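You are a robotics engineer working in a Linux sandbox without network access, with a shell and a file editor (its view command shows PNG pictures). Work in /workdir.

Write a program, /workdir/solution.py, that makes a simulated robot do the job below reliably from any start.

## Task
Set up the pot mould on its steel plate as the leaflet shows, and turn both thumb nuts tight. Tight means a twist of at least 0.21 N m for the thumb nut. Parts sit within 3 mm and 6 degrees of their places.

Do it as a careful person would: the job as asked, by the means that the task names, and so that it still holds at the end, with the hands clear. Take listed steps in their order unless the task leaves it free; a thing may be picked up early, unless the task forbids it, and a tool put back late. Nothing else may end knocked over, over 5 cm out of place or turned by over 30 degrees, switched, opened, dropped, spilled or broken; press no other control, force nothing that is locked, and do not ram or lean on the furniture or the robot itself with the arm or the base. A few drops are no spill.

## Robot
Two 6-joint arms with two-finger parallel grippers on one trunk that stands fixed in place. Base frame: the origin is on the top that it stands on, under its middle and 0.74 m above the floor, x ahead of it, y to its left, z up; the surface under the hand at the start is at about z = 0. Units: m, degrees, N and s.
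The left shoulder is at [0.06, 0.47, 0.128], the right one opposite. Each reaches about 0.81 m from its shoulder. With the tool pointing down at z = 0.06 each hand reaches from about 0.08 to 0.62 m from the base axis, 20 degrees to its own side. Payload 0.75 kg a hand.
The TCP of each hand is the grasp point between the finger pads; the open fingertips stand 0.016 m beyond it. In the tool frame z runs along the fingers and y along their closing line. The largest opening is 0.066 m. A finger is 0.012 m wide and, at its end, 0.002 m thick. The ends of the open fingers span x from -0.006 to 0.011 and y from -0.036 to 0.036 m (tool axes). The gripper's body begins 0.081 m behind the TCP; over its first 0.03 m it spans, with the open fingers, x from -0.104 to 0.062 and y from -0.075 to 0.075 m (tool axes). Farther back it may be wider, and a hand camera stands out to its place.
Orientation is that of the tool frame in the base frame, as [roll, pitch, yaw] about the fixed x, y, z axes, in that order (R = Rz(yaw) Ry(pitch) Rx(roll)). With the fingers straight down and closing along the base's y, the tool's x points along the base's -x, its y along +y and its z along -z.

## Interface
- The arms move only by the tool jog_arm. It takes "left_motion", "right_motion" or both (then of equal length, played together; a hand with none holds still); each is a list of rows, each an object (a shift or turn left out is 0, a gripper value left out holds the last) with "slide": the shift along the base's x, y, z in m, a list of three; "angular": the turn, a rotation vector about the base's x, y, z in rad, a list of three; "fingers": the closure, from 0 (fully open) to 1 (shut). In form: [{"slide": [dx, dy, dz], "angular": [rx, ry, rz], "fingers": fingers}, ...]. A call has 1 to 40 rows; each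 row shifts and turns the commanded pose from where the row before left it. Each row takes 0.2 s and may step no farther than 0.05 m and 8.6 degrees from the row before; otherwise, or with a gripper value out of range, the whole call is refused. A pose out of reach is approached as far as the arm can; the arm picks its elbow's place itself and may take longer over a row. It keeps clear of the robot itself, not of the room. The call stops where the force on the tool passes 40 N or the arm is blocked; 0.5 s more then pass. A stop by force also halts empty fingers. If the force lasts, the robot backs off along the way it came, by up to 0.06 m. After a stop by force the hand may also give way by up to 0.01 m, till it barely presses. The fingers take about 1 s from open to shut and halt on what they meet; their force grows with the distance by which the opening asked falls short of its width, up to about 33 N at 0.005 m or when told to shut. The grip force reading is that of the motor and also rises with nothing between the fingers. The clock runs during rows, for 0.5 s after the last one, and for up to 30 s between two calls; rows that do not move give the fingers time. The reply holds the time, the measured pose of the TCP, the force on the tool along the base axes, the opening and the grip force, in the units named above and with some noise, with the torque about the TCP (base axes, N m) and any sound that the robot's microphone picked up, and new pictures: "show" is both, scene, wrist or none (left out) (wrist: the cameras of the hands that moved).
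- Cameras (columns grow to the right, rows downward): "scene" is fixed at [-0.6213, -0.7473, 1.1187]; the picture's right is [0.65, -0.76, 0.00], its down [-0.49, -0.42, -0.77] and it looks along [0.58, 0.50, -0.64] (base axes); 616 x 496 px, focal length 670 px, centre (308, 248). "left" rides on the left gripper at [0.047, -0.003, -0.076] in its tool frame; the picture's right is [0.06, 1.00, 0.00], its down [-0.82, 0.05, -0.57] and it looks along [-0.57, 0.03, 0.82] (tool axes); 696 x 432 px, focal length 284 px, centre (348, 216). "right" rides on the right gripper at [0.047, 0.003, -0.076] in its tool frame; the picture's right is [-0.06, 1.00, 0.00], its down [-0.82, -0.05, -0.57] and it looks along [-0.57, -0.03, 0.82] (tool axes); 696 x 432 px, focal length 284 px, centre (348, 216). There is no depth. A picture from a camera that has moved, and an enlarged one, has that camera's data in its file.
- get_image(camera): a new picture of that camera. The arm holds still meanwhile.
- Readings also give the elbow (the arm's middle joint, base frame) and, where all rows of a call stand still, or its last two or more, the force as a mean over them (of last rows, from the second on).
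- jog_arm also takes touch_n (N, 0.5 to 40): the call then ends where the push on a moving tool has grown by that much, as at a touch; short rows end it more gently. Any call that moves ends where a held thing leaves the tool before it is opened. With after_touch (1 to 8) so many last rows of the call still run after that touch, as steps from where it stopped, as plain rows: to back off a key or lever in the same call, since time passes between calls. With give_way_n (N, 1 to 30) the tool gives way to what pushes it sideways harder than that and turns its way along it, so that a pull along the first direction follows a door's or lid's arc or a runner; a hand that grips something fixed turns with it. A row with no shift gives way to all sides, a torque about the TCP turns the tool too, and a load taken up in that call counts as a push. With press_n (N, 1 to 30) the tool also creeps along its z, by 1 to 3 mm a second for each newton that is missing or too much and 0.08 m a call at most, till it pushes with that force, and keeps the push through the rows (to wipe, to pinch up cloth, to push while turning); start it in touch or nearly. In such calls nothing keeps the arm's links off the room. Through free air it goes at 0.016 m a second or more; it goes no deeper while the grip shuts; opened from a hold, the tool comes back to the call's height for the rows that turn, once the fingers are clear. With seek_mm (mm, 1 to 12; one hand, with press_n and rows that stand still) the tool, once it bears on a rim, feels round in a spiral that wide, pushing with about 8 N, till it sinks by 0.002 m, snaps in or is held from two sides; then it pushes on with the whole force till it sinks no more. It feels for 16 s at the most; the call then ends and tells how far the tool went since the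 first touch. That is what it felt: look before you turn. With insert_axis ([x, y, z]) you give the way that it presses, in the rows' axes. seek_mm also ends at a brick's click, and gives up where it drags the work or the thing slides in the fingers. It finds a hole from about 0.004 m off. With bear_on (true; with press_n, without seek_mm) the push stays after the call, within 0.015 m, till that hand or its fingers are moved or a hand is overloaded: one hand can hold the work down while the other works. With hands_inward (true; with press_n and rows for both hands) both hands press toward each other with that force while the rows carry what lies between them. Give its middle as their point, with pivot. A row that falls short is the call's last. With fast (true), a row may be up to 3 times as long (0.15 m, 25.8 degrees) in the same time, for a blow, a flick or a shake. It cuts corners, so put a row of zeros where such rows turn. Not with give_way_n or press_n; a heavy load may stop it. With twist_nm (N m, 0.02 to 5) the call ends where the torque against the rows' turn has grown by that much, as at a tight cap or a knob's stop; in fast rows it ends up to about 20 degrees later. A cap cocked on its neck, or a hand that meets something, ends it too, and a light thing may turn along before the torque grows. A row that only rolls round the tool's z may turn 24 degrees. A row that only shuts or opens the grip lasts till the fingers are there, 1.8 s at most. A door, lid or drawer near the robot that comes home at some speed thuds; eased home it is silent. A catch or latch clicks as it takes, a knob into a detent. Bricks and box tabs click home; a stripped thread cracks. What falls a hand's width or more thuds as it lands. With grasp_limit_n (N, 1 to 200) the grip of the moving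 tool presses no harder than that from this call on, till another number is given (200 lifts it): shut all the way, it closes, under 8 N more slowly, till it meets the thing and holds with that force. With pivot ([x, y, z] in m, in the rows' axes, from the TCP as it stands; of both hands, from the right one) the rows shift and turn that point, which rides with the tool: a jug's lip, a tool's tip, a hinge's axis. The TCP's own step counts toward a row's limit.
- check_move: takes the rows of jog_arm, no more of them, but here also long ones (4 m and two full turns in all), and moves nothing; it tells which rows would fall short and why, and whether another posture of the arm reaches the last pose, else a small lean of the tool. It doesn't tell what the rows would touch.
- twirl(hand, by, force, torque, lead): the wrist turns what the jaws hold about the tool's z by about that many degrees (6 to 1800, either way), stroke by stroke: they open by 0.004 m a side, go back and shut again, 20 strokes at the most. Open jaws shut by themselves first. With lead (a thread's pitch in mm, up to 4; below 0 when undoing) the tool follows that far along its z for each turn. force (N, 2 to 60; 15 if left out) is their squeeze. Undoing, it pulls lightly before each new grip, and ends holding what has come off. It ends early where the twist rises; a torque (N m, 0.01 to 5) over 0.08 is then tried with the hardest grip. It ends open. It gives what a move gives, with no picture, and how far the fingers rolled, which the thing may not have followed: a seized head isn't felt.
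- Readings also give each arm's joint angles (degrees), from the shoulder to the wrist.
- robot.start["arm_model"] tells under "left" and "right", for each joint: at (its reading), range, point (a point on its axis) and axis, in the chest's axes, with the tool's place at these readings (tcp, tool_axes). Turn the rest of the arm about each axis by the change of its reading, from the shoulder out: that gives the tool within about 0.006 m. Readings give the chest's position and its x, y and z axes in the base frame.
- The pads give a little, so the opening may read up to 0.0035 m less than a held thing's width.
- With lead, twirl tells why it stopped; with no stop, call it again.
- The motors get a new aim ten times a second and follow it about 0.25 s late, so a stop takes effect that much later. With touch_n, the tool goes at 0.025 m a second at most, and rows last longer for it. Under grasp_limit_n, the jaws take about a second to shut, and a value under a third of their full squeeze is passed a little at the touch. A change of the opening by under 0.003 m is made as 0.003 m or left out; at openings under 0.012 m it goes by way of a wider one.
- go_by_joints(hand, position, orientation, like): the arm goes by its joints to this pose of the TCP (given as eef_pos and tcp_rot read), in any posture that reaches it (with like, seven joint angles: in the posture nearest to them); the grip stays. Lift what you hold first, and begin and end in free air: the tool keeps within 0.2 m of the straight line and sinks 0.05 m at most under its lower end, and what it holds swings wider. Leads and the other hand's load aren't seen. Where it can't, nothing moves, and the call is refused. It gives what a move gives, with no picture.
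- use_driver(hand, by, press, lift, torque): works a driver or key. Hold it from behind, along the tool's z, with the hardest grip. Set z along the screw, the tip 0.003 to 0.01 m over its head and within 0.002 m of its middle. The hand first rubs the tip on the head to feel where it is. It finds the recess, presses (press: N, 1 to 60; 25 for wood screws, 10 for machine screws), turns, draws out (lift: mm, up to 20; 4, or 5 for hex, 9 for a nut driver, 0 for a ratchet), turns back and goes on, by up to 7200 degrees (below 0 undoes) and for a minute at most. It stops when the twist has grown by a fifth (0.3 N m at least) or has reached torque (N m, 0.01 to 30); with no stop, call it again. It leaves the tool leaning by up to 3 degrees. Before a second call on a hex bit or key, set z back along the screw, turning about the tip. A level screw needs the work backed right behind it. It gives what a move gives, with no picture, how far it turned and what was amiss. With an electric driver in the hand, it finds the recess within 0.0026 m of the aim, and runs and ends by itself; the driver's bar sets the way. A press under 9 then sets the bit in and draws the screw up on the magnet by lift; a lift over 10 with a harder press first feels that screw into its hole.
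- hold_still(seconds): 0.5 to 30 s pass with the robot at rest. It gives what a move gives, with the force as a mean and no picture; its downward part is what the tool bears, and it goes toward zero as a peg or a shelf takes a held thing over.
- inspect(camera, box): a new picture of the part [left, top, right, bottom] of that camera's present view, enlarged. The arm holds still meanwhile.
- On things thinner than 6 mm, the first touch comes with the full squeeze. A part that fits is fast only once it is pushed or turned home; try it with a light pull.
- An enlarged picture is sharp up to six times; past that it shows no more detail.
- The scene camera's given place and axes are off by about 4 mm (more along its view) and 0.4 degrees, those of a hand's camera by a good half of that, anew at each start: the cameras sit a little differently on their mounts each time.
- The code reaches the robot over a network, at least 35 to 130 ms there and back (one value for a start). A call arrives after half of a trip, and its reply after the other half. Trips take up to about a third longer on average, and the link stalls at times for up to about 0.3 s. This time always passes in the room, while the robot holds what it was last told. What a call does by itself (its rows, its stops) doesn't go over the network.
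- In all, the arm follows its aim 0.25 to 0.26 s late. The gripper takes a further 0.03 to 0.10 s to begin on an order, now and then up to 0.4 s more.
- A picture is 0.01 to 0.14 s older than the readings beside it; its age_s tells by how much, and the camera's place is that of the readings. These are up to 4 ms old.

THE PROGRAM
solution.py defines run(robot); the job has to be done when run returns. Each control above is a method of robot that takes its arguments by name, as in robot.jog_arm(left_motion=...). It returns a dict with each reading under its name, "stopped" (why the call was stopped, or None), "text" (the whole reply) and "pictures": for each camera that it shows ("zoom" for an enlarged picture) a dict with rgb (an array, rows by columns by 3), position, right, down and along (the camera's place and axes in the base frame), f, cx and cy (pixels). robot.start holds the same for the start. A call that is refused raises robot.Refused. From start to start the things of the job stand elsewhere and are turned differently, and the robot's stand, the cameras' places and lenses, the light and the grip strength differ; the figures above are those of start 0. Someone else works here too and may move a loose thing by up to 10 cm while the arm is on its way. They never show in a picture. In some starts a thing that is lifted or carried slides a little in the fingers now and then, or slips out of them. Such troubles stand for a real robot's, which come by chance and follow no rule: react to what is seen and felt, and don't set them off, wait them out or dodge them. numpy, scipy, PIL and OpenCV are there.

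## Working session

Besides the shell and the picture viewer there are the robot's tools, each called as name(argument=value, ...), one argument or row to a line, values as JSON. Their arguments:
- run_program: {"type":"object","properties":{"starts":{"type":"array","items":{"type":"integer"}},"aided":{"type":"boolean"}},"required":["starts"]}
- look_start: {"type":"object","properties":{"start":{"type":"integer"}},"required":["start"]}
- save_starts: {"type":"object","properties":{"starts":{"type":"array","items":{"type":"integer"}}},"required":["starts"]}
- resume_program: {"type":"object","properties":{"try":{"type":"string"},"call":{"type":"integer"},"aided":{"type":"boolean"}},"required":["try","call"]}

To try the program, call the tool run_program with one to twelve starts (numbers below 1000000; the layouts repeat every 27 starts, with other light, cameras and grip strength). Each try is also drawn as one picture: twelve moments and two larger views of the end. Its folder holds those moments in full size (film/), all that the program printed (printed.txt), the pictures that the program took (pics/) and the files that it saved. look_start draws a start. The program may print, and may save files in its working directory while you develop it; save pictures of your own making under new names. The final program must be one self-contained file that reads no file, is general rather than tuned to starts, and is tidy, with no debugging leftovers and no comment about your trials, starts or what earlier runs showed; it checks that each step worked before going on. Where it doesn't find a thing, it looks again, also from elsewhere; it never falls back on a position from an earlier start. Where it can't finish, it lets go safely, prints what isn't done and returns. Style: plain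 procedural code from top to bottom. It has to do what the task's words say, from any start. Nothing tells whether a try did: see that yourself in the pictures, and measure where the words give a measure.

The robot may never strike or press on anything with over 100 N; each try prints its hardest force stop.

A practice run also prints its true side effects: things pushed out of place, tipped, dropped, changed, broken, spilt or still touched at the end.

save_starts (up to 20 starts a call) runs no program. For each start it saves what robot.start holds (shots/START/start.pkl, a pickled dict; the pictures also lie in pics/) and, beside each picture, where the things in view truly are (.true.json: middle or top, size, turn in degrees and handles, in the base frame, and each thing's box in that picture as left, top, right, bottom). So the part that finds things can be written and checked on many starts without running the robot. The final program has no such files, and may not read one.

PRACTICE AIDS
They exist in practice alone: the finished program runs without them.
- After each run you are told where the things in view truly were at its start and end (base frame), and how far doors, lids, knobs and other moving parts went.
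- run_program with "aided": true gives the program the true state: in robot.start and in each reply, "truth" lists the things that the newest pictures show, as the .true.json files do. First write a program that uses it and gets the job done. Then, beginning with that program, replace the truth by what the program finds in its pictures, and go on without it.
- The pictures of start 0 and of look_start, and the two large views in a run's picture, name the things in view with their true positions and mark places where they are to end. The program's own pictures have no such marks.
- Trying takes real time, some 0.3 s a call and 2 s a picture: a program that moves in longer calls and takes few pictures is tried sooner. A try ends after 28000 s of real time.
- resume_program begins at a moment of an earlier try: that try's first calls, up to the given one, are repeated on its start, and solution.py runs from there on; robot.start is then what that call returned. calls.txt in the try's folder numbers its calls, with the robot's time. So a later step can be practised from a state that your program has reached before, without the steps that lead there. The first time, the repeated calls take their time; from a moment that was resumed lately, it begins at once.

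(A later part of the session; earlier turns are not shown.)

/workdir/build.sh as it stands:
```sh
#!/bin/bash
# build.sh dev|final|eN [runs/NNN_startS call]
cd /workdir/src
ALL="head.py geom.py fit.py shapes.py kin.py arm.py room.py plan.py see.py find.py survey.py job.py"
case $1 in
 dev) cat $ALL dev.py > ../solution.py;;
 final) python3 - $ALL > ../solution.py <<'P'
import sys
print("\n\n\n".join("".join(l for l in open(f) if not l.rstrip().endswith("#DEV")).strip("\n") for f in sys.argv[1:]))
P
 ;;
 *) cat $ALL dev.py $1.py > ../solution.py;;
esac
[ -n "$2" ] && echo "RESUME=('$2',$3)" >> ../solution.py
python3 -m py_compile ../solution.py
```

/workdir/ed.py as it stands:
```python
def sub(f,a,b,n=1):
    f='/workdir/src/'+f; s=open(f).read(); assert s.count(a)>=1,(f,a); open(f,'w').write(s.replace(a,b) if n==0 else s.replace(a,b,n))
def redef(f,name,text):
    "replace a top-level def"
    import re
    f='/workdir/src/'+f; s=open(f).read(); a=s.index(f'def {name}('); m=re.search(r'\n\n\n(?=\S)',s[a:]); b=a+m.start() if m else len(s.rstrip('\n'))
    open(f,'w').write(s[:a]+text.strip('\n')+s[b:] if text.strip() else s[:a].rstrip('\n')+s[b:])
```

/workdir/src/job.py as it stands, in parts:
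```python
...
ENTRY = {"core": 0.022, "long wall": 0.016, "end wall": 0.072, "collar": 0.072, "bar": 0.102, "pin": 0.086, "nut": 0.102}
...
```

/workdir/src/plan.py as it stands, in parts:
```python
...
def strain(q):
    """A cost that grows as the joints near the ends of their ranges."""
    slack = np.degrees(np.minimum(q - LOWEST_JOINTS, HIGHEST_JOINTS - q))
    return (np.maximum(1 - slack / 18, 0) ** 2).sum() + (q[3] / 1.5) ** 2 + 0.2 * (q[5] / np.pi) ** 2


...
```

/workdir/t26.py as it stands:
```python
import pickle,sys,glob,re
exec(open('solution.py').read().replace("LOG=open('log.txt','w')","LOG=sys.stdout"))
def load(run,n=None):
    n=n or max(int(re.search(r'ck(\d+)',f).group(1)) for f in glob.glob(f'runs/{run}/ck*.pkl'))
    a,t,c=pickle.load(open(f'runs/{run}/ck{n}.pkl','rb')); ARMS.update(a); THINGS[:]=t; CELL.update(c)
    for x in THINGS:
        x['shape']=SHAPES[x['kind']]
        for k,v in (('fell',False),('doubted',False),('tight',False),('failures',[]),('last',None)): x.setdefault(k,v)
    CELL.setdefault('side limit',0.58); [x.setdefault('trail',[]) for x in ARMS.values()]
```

```bash
cd /workdir && cat src/plan.py
```

```text
# ---------------------------------------------------------------- choosing grips and viewpoints

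PAD = np.array([2, 0, 6]) * MM
SIGHT_LEAN = 10
TILTS = (0, -10, 10, -20, 20, -28, 28, -36, 36, -45, 45)
SIDE_TILTS = [side + tilt for side in (90, -90) for tilt in (0, -15, 15, -30, 30)]
NUT_FLATS = np.arange(22.5, 360, 45)
# The turns that stand a part on end, or in which the round kinds lie.
ON_END = {"nut": [spin("x", 90) @ spin("z", side) for side in NUT_FLATS], "pin": [spin("y", 85)]}


def grips_on(width, release, places, headings=(0, 180), roll=0, cost=0.0, tilts=TILTS):
    """Tool poses in a part's frame with the pads' middle at these places, coming from its top rolled about its x.

    width lies between the pads, and the further opening release frees the part."""
    return [{"T": pose(np.array(place) * MM) @ spin("x", roll) @ spin("z", heading) @ spin("y", tilt) @ spin("x", 180)
             @ pose(-PAD), "width": width * MM, "free": min((width + release) * MM, FULL_OPENING),
             "cost": cost + abs(spin("z", heading)[:3, 0] @ place) / 22 + (((tilt + 45) % 90 - 45) / 25) ** 2}
            for place in places for heading in headings for tilt in tilts]


def along(xs, y, z):
    return [(sign * x, y, z) for x in xs for sign in ((1, -1) if x else (1,))]


def grips_all_round(width, height, depth, inset, xs):
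    """The grips on the bottom and the sides of a block that has fallen over."""
    return (grips_on(width, 10, along(xs, 0, depth), roll=180)
            + grips_on(height, 10, along(xs, inset, height / 2), roll=-90)
            + grips_on(height, 10, along(xs, -inset, height / 2), roll=90))


GRIPS = {
    "core": grips_on(56, 10, along((0, 20, 38), 0, 33)) + grips_all_round(56, 46, 13, 12, (0, 25)),
    "long wall": grips_on(12, 7, along((0, 15, 30, 50, 68), 0, 50)) + grips_all_round(12, 62, 12, 4, (0, 25, 50)),
    "end wall": grips_on(10, 6, along((0, 12, 30), 0, 54)) + grips_all_round(10, 62, 10, 5, (0, 22)),
    "collar": (grips_on(7.9, 5, [place for y in (0, -15, 15, -32, 32) for place in along([82.65], y, 12)], (90, 270))
               + grips_on(31.9, 8, [(0, -68.65, 12), (0, 68.65, 12)], cost=1)
               + grips_on(24, 8, [(0, -73, 10), (0, 73, 10)], (90, 270), cost=3)),
    "bar": grips_on(26, 10, along((0, 15, 45, 70), 0, 12)) + grips_all_round(26, 14, 2, 10, (0, 20, 45)),
    "pin": grips_on(17.8, 10, [(0, 0, 57)], range(0, 360, 30)) + grips_on(17.8, 10, [(0, 0, 50)], tilts=SIDE_TILTS),
    "nut": (grips_on(29.6, 9, [(0, 0, 17)], NUT_FLATS) + grips_on(29.6, 9, [(0, 0, 8)], NUT_FLATS, 180)
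            + grips_on(29.6, 9, [(0, 0, 12)], NUT_FLATS, tilts=SIDE_TILTS)),
}

# These kinds are let go this far over their seats, to slide down by themselves: a hand would tip the long walls.
FALL = {"end wall": 0.042, "collar": 0.0255}


def strain(q):
    """A cost that grows as the joints near the ends of their ranges."""
    slack = np.degrees(np.minimum(q - LOWEST_JOINTS, HIGHEST_JOINTS - q))
    return (np.maximum(1 - slack / 18, 0) ** 2).sum() + (q[3] / 1.5) ** 2 + 0.2 * (q[5] / np.pi) ** 2


def off_part(tool, distance):
    """The tool's pose moved upward along the faces of its fingers."""
    way = np.array([0, 0, 1]) - tool[2, 1] * tool[:3, 1]
    return pose(tool[:3, 3] + distance * way / np.linalg.norm(way), tool[:3, :3])


def way_up(side, part, place, grip, opening, room, rise, upward=off_part):
    """The joints from the grip on a part at this place up into the open, or None if that way isn't clear.

    With room below 0 the hand may graze things, and it is left to the robot to keep clear of itself."""
    gripper, bodies = gripper_balls(opening), standing(part)
    loaded = np.r_[gripper, gripper_balls(FULL_OPENING), load_balls(part["shape"], inv(grip))]
    path, leeway = [], (0, 0, 0, 0, 0.008 * (room < 0))
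    for height in np.arange(0, 0.19, 0.012):
        q = reachable(side, upward(place @ grip, height))
        if q is None or (rooms_at(side, q, gripper, bodies) + leeway).min() < min(room + 0.05 * height, TRAVEL_ROOM):
            return None
        path.append(q)
        if (height >= rise and room_at(side, q, loaded, bodies) >= TRAVEL_ROOM
                and room_between(moved_balls(tool_pose(side, q), gripper), [node(place, part["shape"])]) >= TRAVEL_ROOM):
            return path
    return None


def standoff(tool, grip):
    """How far the tool has to stay back from this pose to keep its fingertips off the table."""
    tips = [(x, y, 0.016) for x in (-0.004, 0.01) for y in (-grip["free"] / 2, grip["free"] / 2)]
    return max(0.002 - carry(tool, tips)[:, 2].min(), 0) / -tool[2, 2]


def failed_grips(part, place):
    """The hands and grips that have failed on the part at about this place."""
    return [grip for grip, T in part["failures"] if np.linalg.norm(gap(T, place) * (1, 1, 1, 0.05, 0.05, 0.05)) < 0.015]


def best_move(part, start, ends, most_cost=20, seated=False):
    """The easiest way for one hand to take the part from the start to one of the ends, or None."""
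    options, failed, fall = [], failed_grips(part, start), seated * FALL.get(part["kind"], 0.0)
    for side, (number, grip) in itertools.product(ARMS, enumerate(GRIPS[part["kind"]])):
        tool = start @ grip["T"]
        usable = tool[2, 2] < -0.55 and grip["cost"] < most_cost and (side, number) not in failed
        first = reachable(side, lifted(tool, 0.05)) if usable else None
        for end in ends if first is not None else ():
            there = end @ grip["T"]
            last = reachable(side, lifted(there, 0.05)) if there[2, 2] < -0.6 and abs(there[2, 1]) < 0.1 else None
            if last is not None and (back := np.ceil(max(standoff(tool, grip), standoff(there, grip)) / MM)) < 8:
                total = grip["cost"] + strain(first) + strain(last) + 0.1 * abs(first[5] - last[5]) + (back / 6) ** 2
                options.append((total + 3 * abs(tool[2, 1]), side, number, back, end))
    options.sort(key=lambda option: option[0])
    best = {"cost": most_cost}
    roomy, narrow, grazing = (0.016, 0.005, 0, 0), (0.008, 0.002, 0, 1), (0.007, -0.002, 0, 13)
    shallow = (0.008, 0.001, 5, 12 if part["kind"] == "collar" else 3)
    for spare, room, least_back, extra in (roomy, narrow, shallow, grazing) if part["fell"] else (roomy, narrow, grazing):
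        ways = part["ways"].setdefault((start.tobytes(), room), {})
        for cost, side, number, back, end in options[:400]:
            if cost + extra >= best["cost"]:
                break
            grip, back = GRIPS[part["kind"]][number], max(back, least_back)
            T, opening = grip["T"] @ pose((0, 0, -back * MM)), min(grip["width"] + spare, FULL_OPENING)
            if (side, number, back) not in ways:
                clear = room_between(moved_balls(T, HAND_BALLS), [node(pose(), part["shape"])]) > 0.004
                up = clear and way_up(side, part, start, T, opening, room, 0.06)
                lift = up and way_up(side, part, start, T, grip["width"], room, 0.06, lifted)
                ways[side, number, back] = lift and {"up": up, "lift": 0.012 * (len(lift) - 1)}
            down = ways[side, number, back] and way_up(side, part, lifted(end, fall), T, grip["free"], 0.0008, 0.048)
            if down:
                best = dict(grip, T=T, cost=cost + extra, side=side, number=number, end=end, opening=opening,
                            down=down, seated=seated, fall=fall, **ways[side, number, back])
    return best if "side" in best else None


def free_spots(part, rests):
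    """Groups of places on the table with room for the part in these turns and for the fingers, the handiest first."""
    bodies = standing(part)
    rests = on_table(np.array([pose(-rest[:3, :3] @ part["shape"]["middle"], rest[:3, :3]) for rest in rests]), part["shape"])
    around, all_alike = load_balls(part["shape"], rests[0]), part["kind"] in ON_END and lean_of(rests[0]) < 1
    places = [np.array([x, y]) for x in np.arange(0.09, min(0.55, CELL["back limit"] - 0.1), 0.03)
              for y in np.arange(-0.33, 0.34, 0.03)]
    for x, y in sorted(places, key=lambda p: max(np.linalg.norm(p - shoulder[:2]) for shoulder in SHOULDER.values())):
        for yaw in (0,) if all_alike else (0, 45, 90, 135):
            if room_between(moved_balls(flat(x, y, yaw), around), bodies) > 0.02:
                yield [flat(x, y, yaw + more) @ rest for more in range(0, 360, 45 if all_alike else 180) for rest in rests]


def by_way_of(part, rests, ends, seated=False, best=None):
    """The move to a free spot, in one of these turns, that makes the way to the ends easiest, unless best is easier."""
    for count, spots in enumerate(itertools.islice(free_spots(part, rests), 400)):
        limit = (best["cost"] if best else 24) - 2.5
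        if limit < 1 or (best and count * len(spots) > 120):
            break
        first = best_move(part, world(part), spots, limit)
        onward = first and (best_move(part, first["end"], ends, limit - first["cost"], seated) if ends else {"cost": 0})
        if onward:
            best = dict(first, cost=first["cost"] + onward["cost"] + 2.5)
    return best


def plan_move(part, seats):
    """The next move of a part: to one of the seats, or to a spot from which that is easier. Without seats, to any spot.

    A part that lies on its side or its top is first stood on end, and if need be first moved into the open."""
    part["ways"] = {}
    best = by_way_of(part, [pose()], seats, True, best_move(part, world(part), seats, seated=True))
    on_end = ON_END.get(part["kind"], [spin("y", 90), spin("y", -90)])
    lying = max((spin("x", angle) for angle in (90, 180, 270)), key=lambda rest: rest[2] @ world(part)[2])
    for rests, onward in ((on_end, [pose()]), ([lying], on_end)):
        if not best and lean_of(world(part)) > 45:
            ends = [spot for spots in itertools.islice(free_spots(part, onward), 0, 24, 3) for spot in spots]
            best = by_way_of(part, rests, ends)
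    return best


def outward(arm, point):
    """The heading from the arm's shoulder to the point."""
    return np.degrees(np.arctan2(*(point - SHOULDER[arm["side"]])[1::-1]))


def viewpoint(arm, points, distance, dip, heading, bodies, roll=0):
    """Joints at which the camera sees the points past its fingers, about from this distance, dip and heading."""
    side, some, mount = arm["side"], carried_balls(arm), arm["camera"]["T"]
    middle, options = (points.min(0) + points.max(0)) / 2, []
    for swing, drop, stretch, twist in itertools.product((0, -18, 18, -40, 40, -75, 75), (0, -12, 12, -27, 27, 42),
                                                         (1, 0.8, 1.25), (0, -35, 35, -80, 80)):
        sight = pose(middle) @ spin("z", heading + swing) @ spin("y", 90 + dip + drop) @ pose((0, 0, -distance * stretch))
        tool = sight @ spin("z", roll + twist) @ spin("y", SIGHT_LEAN) @ pose(-mount[:3, 3])
        q = reachable(side, tool)
        behind_mast = tool[0, 3] < 0.05 and abs(tool[1, 3] - SHOULDER[side][1]) > 0.38
        if q is not None and not behind_mast:
            cost = (swing / 30) ** 2 + (drop / 25) ** 2 + ((stretch - 1) / 0.3) ** 2 + (twist / 70) ** 2 + strain(q)
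            options.append((cost, q, tool))
    tall = [body for body in bodies if corners_of(body)[:, 2].max() > 0.125]
    best = (np.inf, None)
    for cost, q, tool in sorted(options, key=lambda option: option[0])[:300]:
        if cost < best[0] and room_at(side, q, some, bodies, 0.015) >= TRAVEL_ROOM:
            lens = dict(CELL["lenses"][side], camera=node(tool @ mount))
            fingers = [node(tool @ finger["T"], finger["shape"]) for finger in arm["fingers"].values()]
            seen = in_frame(lens, project(lens, points)[0], 8) & ~hidden((tool @ mount)[:3, 3], points, tall + fingers)
            if seen.any() and cost + 5 * (1 - seen.mean()) < best[0]:
                best = cost + 5 * (1 - seen.mean()), q
    return best[1]
```

```bash
cd /workdir && cat src/job.py
```

```text
# ---------------------------------------------------------------- moving one part

TIPS = np.array([(-8, 0, 16), (12, 0, 16)]) * MM
# The height over the plate's foot at which each kind first meets the mould on its way down.
ENTRY = {"core": 0.022, "long wall": 0.016, "end wall": 0.072, "collar": 0.072, "bar": 0.102, "pin": 0.086, "nut": 0.102}
# How nearly (mm) each kind has to be lined up for that, along and across itself.
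AIM = {"core": (1, 1), "long wall": (0.7, 0.6), "end wall": (1, 0.4), "collar": (0.8, 0.8), "bar": (0.6, 0.6),
       "pin": (0.6, 0.6), "nut": (0.6, 0.6)}


def hang(thing, parent):
    thing["T"], thing["parent"] = (pose() if parent is None else inv(world(parent))) @ world(thing), parent


def foot_of(part):
    """The corners of the part's foot, in the frame that it hangs on."""
    x, y = 0.85 * part["shape"]["corners"][:, :2].max(0)
    return carry(part["T"], [(-x, -y, 0), (-x, y, 0), (x, -y, 0), (x, y, 0)])


def post_watcher(arm, part, end, rise, postures):
    """Bring the other hand to where it sees the part's end from the side and is clear of these postures of the arm."""
    watcher = other_arm(arm)
    low, high = part["shape"]["corners"].min(0), part["shape"]["corners"].max(0)
    points = carry(end, [(x, 0, z) for x in (low[0], 0, high[0]) for z in (rise - 0.02, rise, rise + 0.7 * high[2])])
    heading = outward(watcher, end[:3, 3])
    if high[0] > 0.03:
        askew = (heading - yaw_of(end)) % 180 - 90
        heading -= askew - np.clip(askew, -45, 45)
    planned = [body for q in postures for body in arm_bodies(arm, q)]
    for _ in range(2):
        q = viewpoint(watcher, points, 0.27, 35, heading, standing() + planned + arm_bodies(arm))
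        if q is not None and travel(watcher, q):
            return
        make_way(arm, arm_bodies(watcher))
    make_way(watcher, planned)


def take(arm, part, plan):
    """Grip the part and lift it. Tells whether the hand has it."""
    grip, planned_at = plan["T"], world(part)
    reach(arm, plan["up"][-1], FULL_OPENING)
    if not look_at_part(arm, part):
        part["failures"].append(((arm["side"], plan["number"]), planned_at))
        part["T"] = planned_at
        forget(part)
    if not all_in_place(arm):
        return False
    change = gap(planned_at, world(part))
    if np.linalg.norm(change[:3]) > 0.006 or np.linalg.norm(change[3:]) > 0.1:
        return False
    goal = world(part) @ grip
    depth = min(corners_of(part)[:, 2].max() - carry(goal, TIPS)[:, 2].min(), 0.012 * len(plan["up"]) - 0.03)
    set_fingers(arm, plan["opening"])
    there = (slide(arm, off_part(goal, depth + 0.016), learn=1.0) and settle(arm, off_part(goal, depth + 0.006), TIPS, gauge(goal, 1.2, 0.7))
             and dip(arm, goal))
    log("  at grip", there, fmt(gap(goal, arm["hand"]["T"])))  #DEV
    if there:
        set_fingers(arm, 0)
    log("  gripped", arm["opening"], fmt(gap(goal, arm["hand"]["T"])))  #DEV
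    if not there or abs(arm["opening"] - plan["width"] + 0.001) > 0.004:
        part["failures"].append(((arm["side"], plan["number"]), planned_at))
        set_fingers(arm, plan["opening"])
        slide(arm, off_part(goal, 0.012 * (len(plan["up"]) - 1)))
        return False
    part["origin"] = world(part)
    hang(part, arm["hand"])
    part["T"] = nudged(inv(grip), gap(inv(grip), part["T"]) * (1, 0, 1, 0, 1, 0))
    arm["held"] = part
    slide(arm, lifted(goal, 0.015), 0.004)
    slide(arm, lifted(goal, plan["lift"]), learn=1.0)
    log("  lifted", arm["opening"], fmt(gap(lifted(goal, plan["lift"]), arm["hand"]["T"])))  #DEV
    return True


def lower(arm, goal):
    """Go down to the goal, and a little beyond it, till something holds the hand up."""
    start = aimed_pose(arm)
    way = gap(start, goal)
    z, lag = start[2, 3], arm["hand"]["T"][2, 3] - start[2, 3]
    while (left := arm["hand"]["T"][2, 3] - goal[2, 3]) > -0.0015:
        z -= 0.0045
        aim = nudged(start, way * min((start[2, 3] - z) / np.clip(-way[2], 1e-4, 0.015), 1))
        aim[2, 3] = z
        went = dip(arm, aim)
        behind = arm["hand"]["T"][2, 3] - z
        log("   lower", f"{(z - goal[2, 3]) * 1e3:.1f} lag {lag * 1e3:.1f}", fmt(gap(aim, arm["hand"]["T"])), CELL["reply"][arm["side"] + "_wrist_force"])  #DEV
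        if not went or behind - lag > (0.004 if left < 0.004 else 0.006):
            break
        lag += np.clip(behind - lag, -0.001, 0.0005)


def let_go(arm, part, opening, rise):
    hang(part, None)
    arm["held"] = None
    start = aimed_pose(arm)
    set_fingers(arm, opening)
    slide(arm, off_part(start, 0.03), 0.004)
    slide(arm, off_part(start, rise), learn=1.0)


def look_in_hand(arm, part):
    """Measure the held part, which may have slid or swung between the pads. Tells whether it was seen."""
    by_faces = "wall" in part["kind"] and abs(part["T"][1, 1]) > 0.9
    doubt, before = spread((1, 0.05, 1), (0.003, 1, 0.1)) if by_faces else spread(2, 2), part["T"]
    droops = ranged(4 * (part["kind"] == "collar"), 2)
    for step in (1, 2.5):
        slid = pose_grid(before, PAD, ranged(8, 1) * step, [0], ranged(10, 1) * step, droops * step, ranged(14, 1) * step, [0])
        if look_at_work(arm, part, (before[None], doubt), (slid, doubt)):
            return True
        part["T"] = before
    return False


def place_for(part, plan):
    """Where the part is to go, by what was last seen of the mould."""
    places = seats_for(part["kind"]) if plan["seated"] else [plan["end"]]
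    return min(places, key=lambda place: np.linalg.norm(gap(place, plan["end"])))


def goal_over(arm, part, plan, height):
    """The hand's pose that holds the part this high over its place. If that is far from the plan, its way is checked anew."""
    place, grip = place_for(part, plan), inv(part["T"])
    change = gap(plan["end"] @ plan["T"], place @ grip)
    if np.linalg.norm(change[:3]) > 0.008 or np.linalg.norm(change[3:]) > 0.09:
        way = way_up(arm["side"], part, lifted(place, plan["fall"]), grip, arm["opening"], -0.002, 0.048)
        log("  changed", fmt(change), bool(way))  #DEV
        watcher = arm_bodies(other_arm(arm))
        if not way or any(room_at(arm["side"], q, gripper_balls(arm["opening"]), watcher, 0.01) < -0.002 for q in way):
            raise Failed(f"the {part['kind']} has slid too far in the fingers")
    return lifted(place, height) @ grip


def hooked(arm, part, plan):
    """Whether the bar has tipped in the fingers and hangs on one stud. It binds there and can only go on down.

    It then turns back between the pads, so it is taken for level from here on."""
    place = place_for(part, plan)
    holes = carry(inv(place) @ world(part), [(-0.108, 0, 0), (0.108, 0, 0)])
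    x, y, z = holes[holes[:, 2].argmin()]
    if not (plan["seated"] and part["kind"] == "bar" and z < ENTRY["bar"] - place[2, 3] - 0.005 and np.hypot(abs(x) - 0.108, y) < 0.003):
        return False
    turns = pose_grid(part["T"], PAD, [0], [0], [0], [0], ranged(20, 0.25), [0])
    part["T"] = turns[(arm["hand"]["T"] @ turns)[:, 2, 2].argmax()]
    log("  HOOKED", (holes * 1e3).round(1))  #DEV
    return True


def line_up(arm, part, plan, height):
    """Hold the part this high over its place, by sight. Tells whether it is still free."""
    allowed = gauge(plan["end"], *(AIM[part["kind"]] if plan["seated"] else (1, 1) if lean_of(plan["end"]) > 1 else (2.5, 2.5)))
    goal = goal_over(arm, part, plan, height)
    slide(arm, lifted(goal, 0.01), learn=1.0)
    for attempt in range(4):
        if not any(settle(arm, goal, foot_of(part), allowed) for _ in range(2)):
            raise Failed(f"something holds the {arm['side']} arm up")
        if not look_in_hand(arm, part) and plan["seated"]:
            raise Failed(f"the {part['kind']} can't be made out in the fingers")
        if hooked(arm, part, plan):
            return False
        goal = goal_over(arm, part, plan, height)
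        miss = sideways_miss(arm, goal, foot_of(part), allowed)
        log("  line up", fmt(gap(pose(), inv(place_for(part, plan)) @ lifted(world(part), -height))), f"miss {miss:.2f}")  #DEV
        if miss < 1.2 + 0.3 * attempt:
            break
    return True


def enter(arm, part, mouth):
    """Dip the part, lined up, into its seat, whose mouth is at this height. Tells whether its whole foot went in."""
    depth = world(part)[2, 3] - mouth + 0.0048
    for step in (depth, 0.004):
        if not dip(arm, lifted(aimed_pose(arm), -step)):
            break
        look_in_hand(arm, part)
        depths = mouth - carry(arm["hand"]["T"], foot_of(part))[:, 2]
        log("  dip", part["kind"], (depths * 1e3).round(1), fmt(gap(pose(), inv(place_for(part, {"seated": True, "end": world(part)})) @ world(part))))  #DEV
        if depths.min() > 0.003:
            return True
        if np.ptp(depths) > 0.003:
            break
    return False


def sits_at(part, place):
    """Whether the part has gone all the way down to this place."""
    off = inv(place) @ world(part)
    aside = np.linalg.norm((carry(off, part["shape"]["middle"]) - part["shape"]["middle"])[:2])
    if part["kind"] == "nut":
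        return aside < 0.003 and off[2, 3] < 0.004 and lean_of(off) < 9
    corners = part["shape"]["corners"]
    in_line = part["kind"] == "pin" or abs(yaw_of(off)) < 4
    return aside < 0.0035 and abs(carry(off, corners) - corners)[:, 2].max() < 0.0026 and lean_of(off) < 4 and in_line


def levelled(part, place):
    """The part's pose with the height and lean of this place."""
    middle = part["shape"]["middle"]
    T = pose(carry(part["T"], middle), turn((0, 0, gap(place, part["T"])[5])) @ place[:3, :3]) @ pose(-middle)
    return lifted(T, place[2, 3] - T[2, 3])


def push_to_rim(arm, wall, place):
    """Move the long wall outward along the floor of the recess, so that the end walls find room."""
    for _ in range(4):
        inward = carry(inv(place) @ arm["hand"]["T"], foot_of(wall))[:, 1].mean()
        log("  inward", round(inward * 1e3, 1))  #DEV
        if inward < 0:
            break
        dip(arm, pose(-place[:3, 1] * 0.002) @ aimed_pose(arm))
        look_in_hand(arm, wall)
    ease_off(arm)


def bring_down(arm, part, plan):
    """Lower the part to its place, or in one go to the height from which it slides there."""
    if plan["fall"]:
        if world(part)[2, 3] > plan["end"][2, 3] + plan["fall"] + 0.01:
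            dip(arm, lifted(place_for(part, plan), plan["fall"] - 0.002) @ inv(part["T"]))
            log("  held at", fmt(gap(pose(), inv(place_for(part, plan)) @ world(part))))  #DEV
        return
    for _ in range(3):
        lower(arm, place_for(part, plan) @ inv(part["T"]))
        ease_off(arm)
        look_in_hand(arm, part)
        log("  held at", fmt(gap(pose(), inv(place_for(part, plan)) @ world(part))))  #DEV
        if world(part)[2, 3] < plan["end"][2, 3] + 0.004:
            break
    if plan["seated"] and part["kind"] == "long wall":
        push_to_rim(arm, part, place_for(part, plan))


def put(arm, part, plan):
    """Carry the part to the plan's end and set it there."""
    kind, posted = part["kind"], other_arm(arm)["aim"]
    rise = ENTRY[kind] - plan["end"][2, 3] if plan["seated"] else 0.0
    reach(arm, plan["down"][-1])
    if other_arm(arm)["aim"] is not posted:
        post_watcher(arm, part, plan["end"], rise, [plan["down"][0]])
    look_in_hand(arm, part)
    for _ in range(10):
        if not line_up(arm, part, plan, rise + 0.004) or not plan["seated"] or enter(arm, part, ENTRY[kind]):
            break
        slide(arm, lifted(aimed_pose(arm), 0.02), 0.004)
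        look_in_hand(arm, part)
    else:
        raise Failed(f"the {kind} doesn't go into its seat")
    bring_down(arm, part, plan)
    end = place_for(part, plan)
    let_go(arm, part, plan["free"], 0.012 * (len(plan["down"]) - 1))
    heights, near = np.arange(0, max(world(part)[2, 3] - end[2, 3], 0) / MM + 3), end[:3, 3]
    part["T"] = end if plan["seated"] else levelled(part, end)
    level = pose_grid(part["T"], near, ranged(2, 0.5), ranged(2, 0.5), [0], [0], [0], ranged(3, 1))
    askew = pose_grid(part["T"], near, ranged(2, 1), ranged(2, 1), heights, [0], [0], ranged(3, 1.5))
    seen = look_at_work(arm, part, (level, UPRIGHT_SPREAD if lean_of(end) < 1 else spread(2, 2)), (askew, spread(2, 2)))
    log("  RESULT", kind, seen, sits_at(part, end), fmt(gap(pose(), inv(end) @ part["T"])), spy(part, True))  #DEV
    part["fell"] = not seen or lean_of(part["T"]) > 4
    if not seen:
        forget(part)
    elif not plan["seated"]:
        part["T"] = levelled(part, end)


# ---------------------------------------------------------------- turning a nut

NUT_SEAT, NUT_RISE, THREAD_PITCH = 0.086, 0.04, 0.00125
NUT_TWIST = 0.33


def hand_on_nut(nut, heading, tilt, height):
    middle = np.r_[world(nut)[:2, 3], height + (16 + 0.02 * abs(tilt)) * MM]
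    return pose(middle) @ spin("z", heading) @ spin("y", tilt) @ spin("x", 180) @ pose((0, 0, -PAD[2]))


def plan_strokes(nut):
    """The hand, its tilt and the range of its headings for turning the nut."""
    bodies, gripper, options = standing(nut), gripper_balls(FULL_OPENING), []
    for side, tilt in itertools.product(ARMS, TILTS):
        sweep = []
        for heading in range(0, 720, 5):
            low, high = (reachable(side, hand_on_nut(nut, heading, tilt, NUT_SEAT + rise)) for rise in (0, NUT_RISE))
            usable = low is not None and high is not None and room_at(side, low, gripper, bodies) > 0.002
            if sweep and (not usable or abs(low - sweep[-1][1]).max() > 0.5):
                span = sweep[-1][0] - sweep[0][0]
                if span >= 50:
                    cost = (tilt / 25) ** 2 + 2 / (span // 45) + np.mean([strain(q) for _, q in sweep])
                    options.append((cost, side, tilt, sweep[0][0], sweep[-1][0]))
                sweep = []
            if usable:
                sweep.append((heading, low))
    if not options:
        raise Failed("no hand can turn the nut")
    return min(options)[1:]


def look_at_nut(arm, nut):
    guesses = pose_grid(nut["T"], nut["T"][:3, 3], [0], [0], ranged(6, 1), [0], [0], ranged(21, 3))
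    if not look_at_work(arm, nut, (guesses, spread((0.05, 0.05, 2), (0.003, 0.003, 4)))):
        nut["doubted"] = nut["fell"] = True
        raise Failed("a nut isn't on its stud")


def swing(arm, nut, tilt, start, stop, rise=0.0, **stops):
    """Lead the hand round the nut's axis from one heading to another, on the nut or this far over it."""
    height, shares = world(nut)[2, 3], np.linspace(0, 1, int(abs(stop - start) / 10) + 2)[1:]
    sink = THREAD_PITCH * max(start - stop, 0) / 360
    poses = [hand_on_nut(nut, start + (stop - start) * k, tilt, max(height - sink * k, NUT_SEAT) + rise) for k in shares]
    return move(arm, [joints_to(arm, T) for T in poses], 0.03 if rise else 0.012, 0.0, turning=bool(tilt or rise), **stops)


def grip_nut(arm, nut, heading, tilt):
    """Come down on the nut and grip it by two flats. Tells whether the fingers have it so."""
    goal = hand_on_nut(nut, heading, tilt, world(nut)[2, 3])
    slide(arm, lifted(goal, 0.024), learn=1.0)
    if not settle(arm, lifted(goal, 0.014), TIPS, gauge(goal, 0.8, 1)) or not dip(arm, goal):
        return False
    if not tilt:
        arm["way"] = np.zeros(6)
        move(arm, [joints_to(arm, goal)], learn=0.0, turning=False)
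    set_fingers(arm, 0)
    log("   nut gripped", arm["opening"], fmt(gap(goal, arm["hand"]["T"])))  #DEV
    return abs(arm["opening"] - GRIPS["nut"][0]["width"] + 0.0008) < 0.0012


def twist_home(arm, nut, tilt, heading, last, running):
    """Turn the nut in small steps while the wrist's twist grows. Gives the heading and whether it got tight."""
    width, twists = arm["opening"], [0]
    while heading - 2 >= last and len(twists) < 25:
        swing(arm, nut, tilt, heading, heading - 2)
        heading -= 2
        twists.append(-arm["twist"] - running)
        log("   twist", round(heading), round(twists[-1], 2), arm["opening"], fmt(gap(hand_on_nut(nut, heading, tilt, world(nut)[2, 3]), arm["hand"]["T"])))  #DEV
        if min(twists[-2:]) > NUT_TWIST or (arm["opening"] > width + 0.0004 and max(twists) > 0.8 * NUT_TWIST):
            return heading, True
    return heading, False


def tighten(nut):
    """Turn the nut down its stud, stroke by stroke, till the wrist feels it tight."""
    side, tilt, last, first = plan_strokes(nut)
    log("PLAN tighten", side, tilt, last, first)  #DEV
    arm, running, near, tight, heading = ARMS[side], [0.1], False, False, first
    above = reachable(side, hand_on_nut(nut, first, tilt, NUT_SEAT + NUT_RISE))
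    sweep = [reachable(side, hand_on_nut(nut, heading, tilt, NUT_SEAT)) for heading in range(last, first + 1, 5)]
    post_watcher(arm, nut, world(nut), 0, [above] + sweep[::5] + sweep[-1:])
    reach(arm, above, FULL_OPENING)
    for _ in range(12 + 3000 // (first - last - 25)):
        look_at_nut(arm, nut)
        height, start = world(nut)[2, 3], first - (first - yaw_of(world(nut)) - 22.5) % 45
        log("  nut at", round(height * 1e3, 1), round(yaw_of(world(nut))), spy(nut))  #DEV
        if tight and height < NUT_SEAT + 0.0012:
            nut["tight"] = True
            log("  RESULT tighten", fmt(gap(pose(), nut["T"])), spy(nut, True))  #DEV
            return
        swing(arm, nut, tilt, heading, start, NUT_SEAT + NUT_RISE - height)
        heading, tight = start, False
        if grip_nut(arm, nut, start, tilt):
            if near:
                heading, tight = twist_home(arm, nut, tilt, start, last, np.median(running))
                near = heading - 2 < last and -arm["twist"] > np.median(running) + 0.1
            else:
                near = not swing(arm, nut, tilt, start, last, twist_nm=0.15)
                running += [-arm["twist"]] * (not near)
                heading = last + (yaw_of(arm["hand"]["T"]) - last + 10) % 360 - 10
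                log("   stroke", round(start), round(heading), near, round(-arm["twist"], 2), arm["opening"], fmt(gap(hand_on_nut(nut, heading, tilt, height), arm["hand"]["T"])))  #DEV
        set_fingers(arm, FULL_OPENING)
        height = max(height - THREAD_PITCH * (start - heading) / 360, NUT_SEAT)
        nut["T"] = inv(CELL["plate"]["T"]) @ flat(*world(nut)[:2, 3], heading - 22.5, height)
        slide(arm, hand_on_nut(nut, heading, tilt, NUT_SEAT + NUT_RISE), 0.006)
    raise Failed("a nut doesn't come tight")


# ---------------------------------------------------------------- the job

ORDER = ("core", "long wall", "end wall", "collar", "bar", "pin", "nut")
SEATS = {"core": [flat(0, 0, yaw, 0.01) for yaw in (0, 180)],
         "long wall": [spin("z", yaw) @ flat(0, -0.0462, 0, 0.01) for yaw in (0, 180)],
         "collar": [flat(0, 0, yaw, 0.0395) for yaw in (0, 180)],
         "bar": [flat(0, 0, yaw, 0.072) for yaw in (0, 180)],
         "pin": [flat(x, 0, yaw, 0.0435) for x in (-0.026, 0.026) for yaw in range(0, 360, 30)],
         "nut": [flat(x, 0, yaw, 0.094) for x in (-0.108, 0.108) for yaw in range(0, 360, 45)]}


def seated(kind):
    return [thing for thing in THINGS if thing["kind"] == kind and thing["parent"] is CELL["plate"]]


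def groove_seats():
    """The end walls' places between the grooves of the long walls, as these stand."""
    grooves = np.array([sorted(carry(wall["T"], [(-0.066, 0.004, 0.04), (0.066, 0.004, 0.04)]).tolist())
                        for wall in seated("long wall")])
    return [flat(*(a + b)[:2] / 2, np.degrees(np.arctan2(*(b - a)[1::-1])) + yaw, 0.01)
            for a, b in zip(*grooves) for yaw in (0, 180)]


def seats_for(kind):
    """The free seats for this kind, in the base frame."""
    seats = groove_seats() if kind == "end wall" else SEATS[kind]
    return [CELL["plate"]["T"] @ seat for seat in seats
            if all(np.linalg.norm(gap(seat, thing["T"])[:2]) > 0.02 for thing in seated(kind))]


def take_seat(part):
    """Count the part to the mould if it sits in one of the free seats. Tells whether it does."""
    seats = [seat for seat in seats_for(part["kind"]) if sits_at(part, seat)]
    if seats:
        seat = min(seats, key=lambda place: np.linalg.norm(gap(place, part["T"])))
        part.update(T=seat if part["kind"] == "end wall" else levelled(part, seat), fell=False)
        hang(part, CELL["plate"])
    return bool(seats)


def lies_on_plate(part):
    return (abs(carry(inv(CELL["plate"]["T"]) @ world(part), part["shape"]["points"])[:, :2]) < (0.13, 0.08)).all(1).any()


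def move_one(parts, seats):
    """Make the next move that brings one of these parts to one of the seats or, without seats, to a free spot."""
    kind = parts[0]["kind"]
    plans = [(plan_move(part, seats), part) for part in parts]
    plans = [(plan, part) for plan, part in plans if plan]
    if not plans:
        for part in parts:
            part.update(doubted=True, failures=[], fell=part["fell"] or lies_on_plate(part))
        raise Failed(f"no hand can bring the {kind} to its seat")
    plan, part = min(plans, key=lambda pair: pair[0]["cost"])
    arm, origin = ARMS[plan["side"]], world(part)
    log("PLAN", kind, plan["side"], "seated" if plan["seated"] else "transfer", f"tilt {180 - lean_of(plan['T']):.0f} cost {plan['cost']:.1f} grip {(carry(plan['T'], PAD) * 1e3).round()}", world(part)[:3, 3].round(3), plan["end"][:3, 3].round(3), plan["end"][2, :3].round(1))  #DEV
    rise = ENTRY[kind] - plan["end"][2, 3] if plan["seated"] else 0
    post_watcher(arm, part, plan["end"], rise, [plan[way][k] for way in ("up", "down") for k in (0, -1)])
    try:
        if take(arm, part, plan):
            put(arm, part, plan)
    except Failed:
        part["failures"].append(((plan["side"], plan["number"]), origin))
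        raise


def next_step():
    """Do the next thing that the job needs. Tells whether there was one."""
    if not all(known(thing) for thing in THINGS):
        survey()
        return True
    loose = [thing for kind in ORDER for thing in THINGS if thing["kind"] == kind and thing["parent"] is None]
    due = [part for part in loose if part["kind"] == loose[0]["kind"]]
    if any(take_seat(part) for part in due):
        return True
    strays = sorted(filter(lies_on_plate, loose), key=lambda part: -middle_of(part)[2])
    slack = [nut for nut in seated("nut") if not nut["tight"]]
    if strays:
        move_one(strays[:1], seats_for(due[0]["kind"]) if len(strays) == 1 and strays[0]["kind"] == due[0]["kind"] else [])
    elif slack:
        tighten(slack[0])
    elif due:
        move_one(due, seats_for(due[0]["kind"]))
    return bool(slack or loose)


# ---------------------------------------------------------------- setbacks

def back_out(arm):
    """Take the hand straight up, with what it holds, over all the parts."""
    if not arm["held"]:
        set_fingers(arm, min(max(arm["opening"], 0.012) + 0.008, FULL_OPENING))
    lowest = corners_of(*arm["fingers"].values(), *[arm["held"]] * bool(arm["held"]))[:, 2].min()
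    for rise in np.arange(OVER_PARTS - lowest, 0, -0.02):
        goal = (lifted if arm["held"] else off_part)(aimed_pose(arm), rise)
        if reachable(arm["side"], goal) is not None:
            slide(arm, goal, 0.005)
            break


def set_down(arm):
    """Put what the hand holds back where it was, or on a free spot, and if need be turned as it hangs."""
    part = arm["held"]
    look_in_hand(arm, part)
    origin, grip, free = part["origin"], inv(part["T"]), min(arm["opening"] + 0.01, FULL_OPENING)
    spots = [origin] if room_between(load_balls(part["shape"], origin), standing()) > 0.005 else []
    for rest in (origin, world(part)):
        spots += [spot for group in itertools.islice(free_spots(part, [rest]), 100) for spot in group]
    for spot in spots:
        down = way_up(arm["side"], part, spot, grip, free, 0.0005, 0.048)
        if down:
            log("PLAN set down", part["kind"], spot[:3, 3].round(3), spot[2, :3].round(2))  #DEV
            post_watcher(arm, part, spot, 0, [down[0], down[-1]])
            put(arm, part, {"T": grip, "end": spot, "down": down, "free": free, "seated": False, "fall": 0.0})
            return
    raise Failed(f"there is no room for the {part['kind']}")


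def recover():
    """Free the hands, and forget the places that are in doubt. What stood on a doubted part has to be found anew as well."""
    for arm in ARMS.values():
        back_out(arm)
    for arm in ARMS.values():
        if arm["held"]:
            set_down(arm)
    for kind, later in zip(ORDER, range(1, len(ORDER))):
        if any(part["doubted"] for part in seated(kind)):
            for part in (part for other in ORDER[later:] for part in seated(other)):
                part["doubted"] = part["fell"] = True
    for thing in reversed(THINGS):
        if thing["doubted"]:
            forget(thing)


def assemble():
    """Work through the job. After a setback, go on from what is then seen."""
    setbacks, upset = 0, False
    for _ in range(120):
        checkpoint()  #DEV
        try:
            if upset:
                recover()
                upset = False
            elif not next_step():
                return
        except (Failed, CELL["robot"].Refused, ValueError) as trouble:
            log("SETBACK", trouble if isinstance(trouble, Failed) else __import__("traceback").format_exc())  #DEV
            setbacks, upset = setbacks + 1, True
            if setbacks > 12:
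                raise
    raise Failed("the parts don't stay in their seats")


def withdraw(arm):
    """Lower what the hand still holds till it bears on something, let it go, and raise the arm."""
    part = arm["held"]
    if part:
        lower(arm, lifted(arm["hand"]["T"], -corners_of(part)[:, 2].min()))
        let_go(arm, part, min(arm["opening"] + 0.01, FULL_OPENING), 0.04)
    back_out(arm)
    make_way(arm, arm_bodies(other_arm(arm)))


# ---------------------------------------------------------------- from the start to the end

def begin(robot):
    start = robot.start
    THINGS[:] = [dict(node(None, SHAPES[kind]), kind=kind, last=None, fell=False, doubted=False, tight=False, failures=[])
                 for kind in KINDS]
    CELL.update({"robot": robot, "fixtures": node(pose(), FIXTURES), "plate": THINGS[0], "sightings": [],
                 "floor": OVER_ALL, "back limit": 0.9, "side limit": SIDE_WALL - 0.02})
    ARMS.update({side: new_arm(side, start) for side in SHOULDER})
    cameras = {"scene": node(camera_pose(start["pictures"]["scene"])), **{side: ARMS[side]["camera"] for side in ARMS}}
    CELL["lenses"] = {name: make_view(start["pictures"][name], cameras[name]) for name in cameras}


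def get_bearings():
    """Find the plate and the leaflet, and learn both arms' errors."""
    plate, leaflet = THINGS[:2]
    views = first_look()
    for arm in ARMS.values():
        make_way(other_arm(arm), arm_bodies(arm))
        views += calibrate(arm)
    log("calibrated", CELL["misfit"], CELL["plate"]["T"][:3, 3].round(4), yaw_of(CELL["plate"]["T"]), [np.degrees(a["errors"][:6]).round(1) for a in ARMS.values()])  #DEV
    fit_thing(views, leaflet, 24, spread(4, 1))
    CELL["back limit"], CELL["plate axis"] = corners_of(leaflet)[:, 0].max(), plate["T"][:3, 0]


def run(robot):
    begin(robot)
    try:
        get_bearings()
        assemble()
    except Exception as trouble:
        print("Stopped:", trouble)
        log("FAILED", __import__("traceback").format_exc())  #DEV
    for arm in ARMS.values():
        try:
            withdraw(arm)
        except Exception as trouble:
            log("FAILED", __import__("traceback").format_exc())  #DEV
            print(f"The {arm['side']} arm stays where it is:", trouble)
    undone = [f"seat the {part['kind']}" for part in THINGS if part["kind"] in ORDER and part["parent"] is not CELL["plate"]]
    undone += ["tighten the nut" for part in THINGS if part["kind"] == "nut" and not part["tight"]]
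    print("Not done: " + ", ".join(undone) if undone else "The mould is set up and both nuts are tight.")
```

```bash
cd /workdir && cat t10.py && cat sum.sh
```

```text
exec(open('t26.py').read())
import json,time
KIND={'mould plate':'plate','mould core':'core','clamp bar':'bar','drain pin':'pin','thumb nut':'nut','pin holder':'holder'}
class Rb: pass
def setup(s):
    r=Rb(); r.start=pickle.load(open(f'shots/{s}/start.pkl','rb')); begin(r); CELL['floor']=0
    for t in json.load(open(f'shots/{s}/pics/000_scene.true.json'))['things']:
        k=KIND.get(t['name'],t['name']); T=flat(*t['centre'][:2],t['yaw'])
        if k=='long wall': T=T@pose((0,.002,0))
        [x for x in THINGS if x['kind']==k and x['T'] is None][0]['T']=T
        if k=='leaflet': CELL['back limit']=t['centre'][0]+.0965
def brief(t,p):
    g=carry(p['T'],PAD)*1e3
    return f"{t['kind'][:3]}{'' if p['seated'] else '~'}:{p['side'][0]}{180-lean_of(p['T']):.0f}/{p['cost']:.1f}"+(f"@{abs(g[0]):.0f}" if abs(g[0])>20 else '')+(f"z{g[2]:.0f}w{p['width']*1e3:.0f}" if t['kind']=='collar' else '')
def simulate(upto=None):
    out=[]
    for k in ORDER:
        if k==upto: break
        while (todo:=[t for t in THINGS if t['kind']==k and t['parent'] is None and t['T'] is not None]):
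            P=[(plan_move(t,seats_for(k)),i) for i,t in enumerate(todo)]; P=[p for p in P if p[0]]
            if not P or len(out)>22: return out+[k+':NONE']
            p,i=min(P,key=lambda x:x[0]['cost']); t=todo[i]; out.append(brief(t,p)); t['T']=p['end']
            if p['seated']:
                assert take_seat(t)
                if k=='nut': out.append('T%s%d:%d'%((lambda a:(a[0][0],a[1],a[3]-a[2]))(plan_strokes(t))))
    return out
if __name__=='__main__' and len(sys.argv)>1:
  for s in map(int,sys.argv[1:]):
    setup(s); t0=time.time(); out=simulate()
    print(s,f'{time.time()-t0:.0f}s',' '.join(out),flush=True)
#!/bin/bash
# sum.sh run : setbacks and oddities of all starts of a run
for d in runs/0$1_start*; do echo "== $d $(tail -1 $d/log.txt)"; grep -E "SETBACK|!!|MOVED|RESULT [a-z ]*(False|True False)|changed" $d/log.txt | grep -vE "torque grew|held thing left" | sed -E 's/k[0-9]+ //g; s/ +/ /g' | cut -c1-${W:-130} | head -${N:-10}; done
```

```bash
cd /workdir && python3 - <<'E'
from ed import *
sub('plan.py','''                total = grip["cost"] + strain(first) + strain(last) + 0.1 * abs(first[5] - last[5]) + (back / 6) ** 2
                options.append((total + 3 * abs(tool[2, 1]), side, number, back, end))''','''                total = grip["cost"] + strain(first) + strain(last) + 0.1 * abs(first[5] - last[5]) + (back / 6) ** 2
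                lever = max(abs(grip["T"][0, 3]) - 0.025, 0) if seated and part["kind"] == "bar" else 0
                options.append((total + 3 * abs(tool[2, 1]) + lever / 0.004, side, number, back, end))''')
sub('job.py','''    if not (plan["seated"] and part["kind"] == "bar" and z < ENTRY["bar"] - place[2, 3] - 0.005 and np.hypot(abs(x) - 0.108, y) < 0.003):
        return False''','''    on_stud = z < ENTRY["bar"] - place[2, 3] - 0.005 and np.hypot(abs(x) - 0.108, y) < 0.003
    if not (plan["seated"] and part["kind"] == "bar" and on_stud):
        return False''')
E
./build.sh dev; head -20 t26.py; (timeout 550 python3 t10.py 2 12 0 1 3 4 5 6 7 8 9 10 11 13 > o1.txt 2>&1 &  timeout 550 python3 t10.py 14 15 16 17 18 19 20 21 22 23 24 25 26 > o2.txt 2>&1; wait); cat o1.txt o2.txt | sed -E 's/cor.*(col[^ ]* )+//' | cut -c1-160
```

```text
import pickle,sys,glob,re
exec(open('solution.py').read().replace("LOG=open('log.txt','w')","LOG=sys.stdout"))
def load(run,n=None):
    n=n or max(int(re.search(r'ck(\d+)',f).group(1)) for f in glob.glob(f'runs/{run}/ck*.pkl'))
    a,t,c=pickle.load(open(f'runs/{run}/ck{n}.pkl','rb')); ARMS.update(a); THINGS[:]=t; CELL.update(c)
    for x in THINGS:
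        x['shape']=SHAPES[x['kind']]
        for k,v in (('fell',False),('doubted',False),('tight',False),('failures',[]),('last',None)): x.setdefault(k,v)
    CELL.setdefault('side limit',0.58); [x.setdefault('trail',[]) for x in ARMS.values()]
2 8s bar~:l10/6.3@70 bar:r0/0.2 pin:l10/0.4 pin:l20/1.1 nut:l10/0.2 Tr0:325 nut:r10/0.3 Tr0:330
12 8s bar:r20/2.8 pin:r10/0.2 pin:l36/2.9 nut:r0/0.0 Tr0:330 nut:r28/1.3 Tr20:90
0 4s bar:l20/1.2 pin:r10/0.2 pin:l28/1.6 nut:l0/0.0 Tl0:330 nut:r20/1.0 Tr0:325
1 4s bar:r10/0.3 pin:l20/0.9 pin:l36/2.5 nut:r0/0.0 Tr0:325 nut:l10/0.2 Tl0:325
3 5s bar:r10/0.3 pin:l0/0.0 pin:l10/0.2 nut:l0/0.0 Tl0:330 nut:r10/0.5 Tr0:325
4 4s bar:l10/0.3 pin:l0/0.0 pin:l45/3.9 nut:l0/0.0 Tl0:325 nut:r28/1.4 Tr0:325
5 4s bar:r0/0.1 pin:l28/1.3 pin:l36/2.9 nut:l10/0.2 Tl0:325 nut:r28/1.3 Tr0:330
6 4s bar:r0/0.1 pin:l10/0.2 pin:l20/0.8 nut:l0/0.0 Tl0:330 nut:l36/3.2 Tr0:325
7 4s bar:r0/0.1 pin:l20/0.7 pin:l28/1.5 nut:l0/0.0 Tl0:330 nut:r10/0.4 Tr0:325
8 4s bar:r0/0.1 pin:l20/0.9 pin:l36/2.3 nut:l10/0.2 Tl0:330 nut:r10/0.2 Tr0:330
9 4s bar:l0/0.3 pin:l0/0.0 pin:l10/0.6 nut:l0/0.0 Tl0:325 nut:r0/0.0 Tr0:325
10 4s bar:r0/0.1 pin:l20/0.7 pin:l28/1.7 nut:l0/0.0 Tl0:325 nut:r28/2.0 Tr0:325
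11 6s bar:r10/0.3 pin:l0/0.0 pin:r10/0.5 nut:l0/0.0 Tl0:325 nut:r20/0.7 Tr0:330
13 4s bar:r0/0.1 pin:l10/0.7 pin:l28/1.3 nut:l0/0.1 Tl0:325 nut:r10/0.5 Tr0:330
14 3s bar:r10/0.5 pin:l20/1.3 pin:l36/2.6 nut:l10/0.2 Tl0:330 nut~:l10/2.9 nut:r10/0.2 Tr0:325
15 4s bar:r0/0.1 pin:l20/0.7 pin:l28/2.1 nut:l0/0.0 Tl0:325 nut~:l0/2.7 nut:r10/0.2 Tr0:325
16 11s bar:r0/0.1 pin~:l28/3.9 pin:l10/0.2 pin:l28/1.6 nut:r0/0.0 Tr0:325 nut:l20/0.8 Tl0:325
17 6s bar:r0/0.1 pin:l0/0.0 pin:l10/0.2 nut:r28/1.3 Tr0:325 nut:l20/1.7 Tl0:325
18 4s bar:r0/0.1 pin:l20/0.6 pin:l28/1.4 nut:l0/0.0 Tl0:330 nut:r20/0.7 Tr0:325
19 3s bar:r10/0.7 pin:l20/0.7 pin:l28/1.7 nut:l10/0.2 Tl0:325 nut:r28/1.4 Tr0:325
20 7s bar:r10/0.8 pin~:l0/2.9 pin:r10/0.3 pin~:l10/3.4 pin:r20/0.7 nut:r10/0.2 Tr0:330 nut:r36/2.4 Tr36:70
21 4s bar:r0/0.1 pin:l20/0.6 pin:l28/1.4 nut:r0/0.0 Tr0:325 nut:l0/0.0 Tl0:330
22 6s bar:r20/1.0 pin:l0/0.1 pin:l10/0.9 nut:l0/0.0 Tl0:330 nut:r10/0.2 Tr0:325
23 4s bar:r10/0.3 pin:l10/0.2 pin:l20/1.0 nut:l0/0.0 Tl0:325 nut:l28/1.6 Tr0:330
24 5s bar:r10/0.5 pin:l20/0.7 pin:l28/1.3 nut:l0/0.1 Tl0:330 nut:r20/0.8 Tr0:330
25 4s bar:l0/0.2 pin:l0/0.0 pin:l10/0.5 nut:l0/0.0 Tl0:325 nut:l28/1.5 Tr0:325
26 4s bar:r0/0.1 pin:r20/0.8 pin:l28/1.7 nut:l0/0.0 Tl0:325 nut:r28/2.0 Tr0:330
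```

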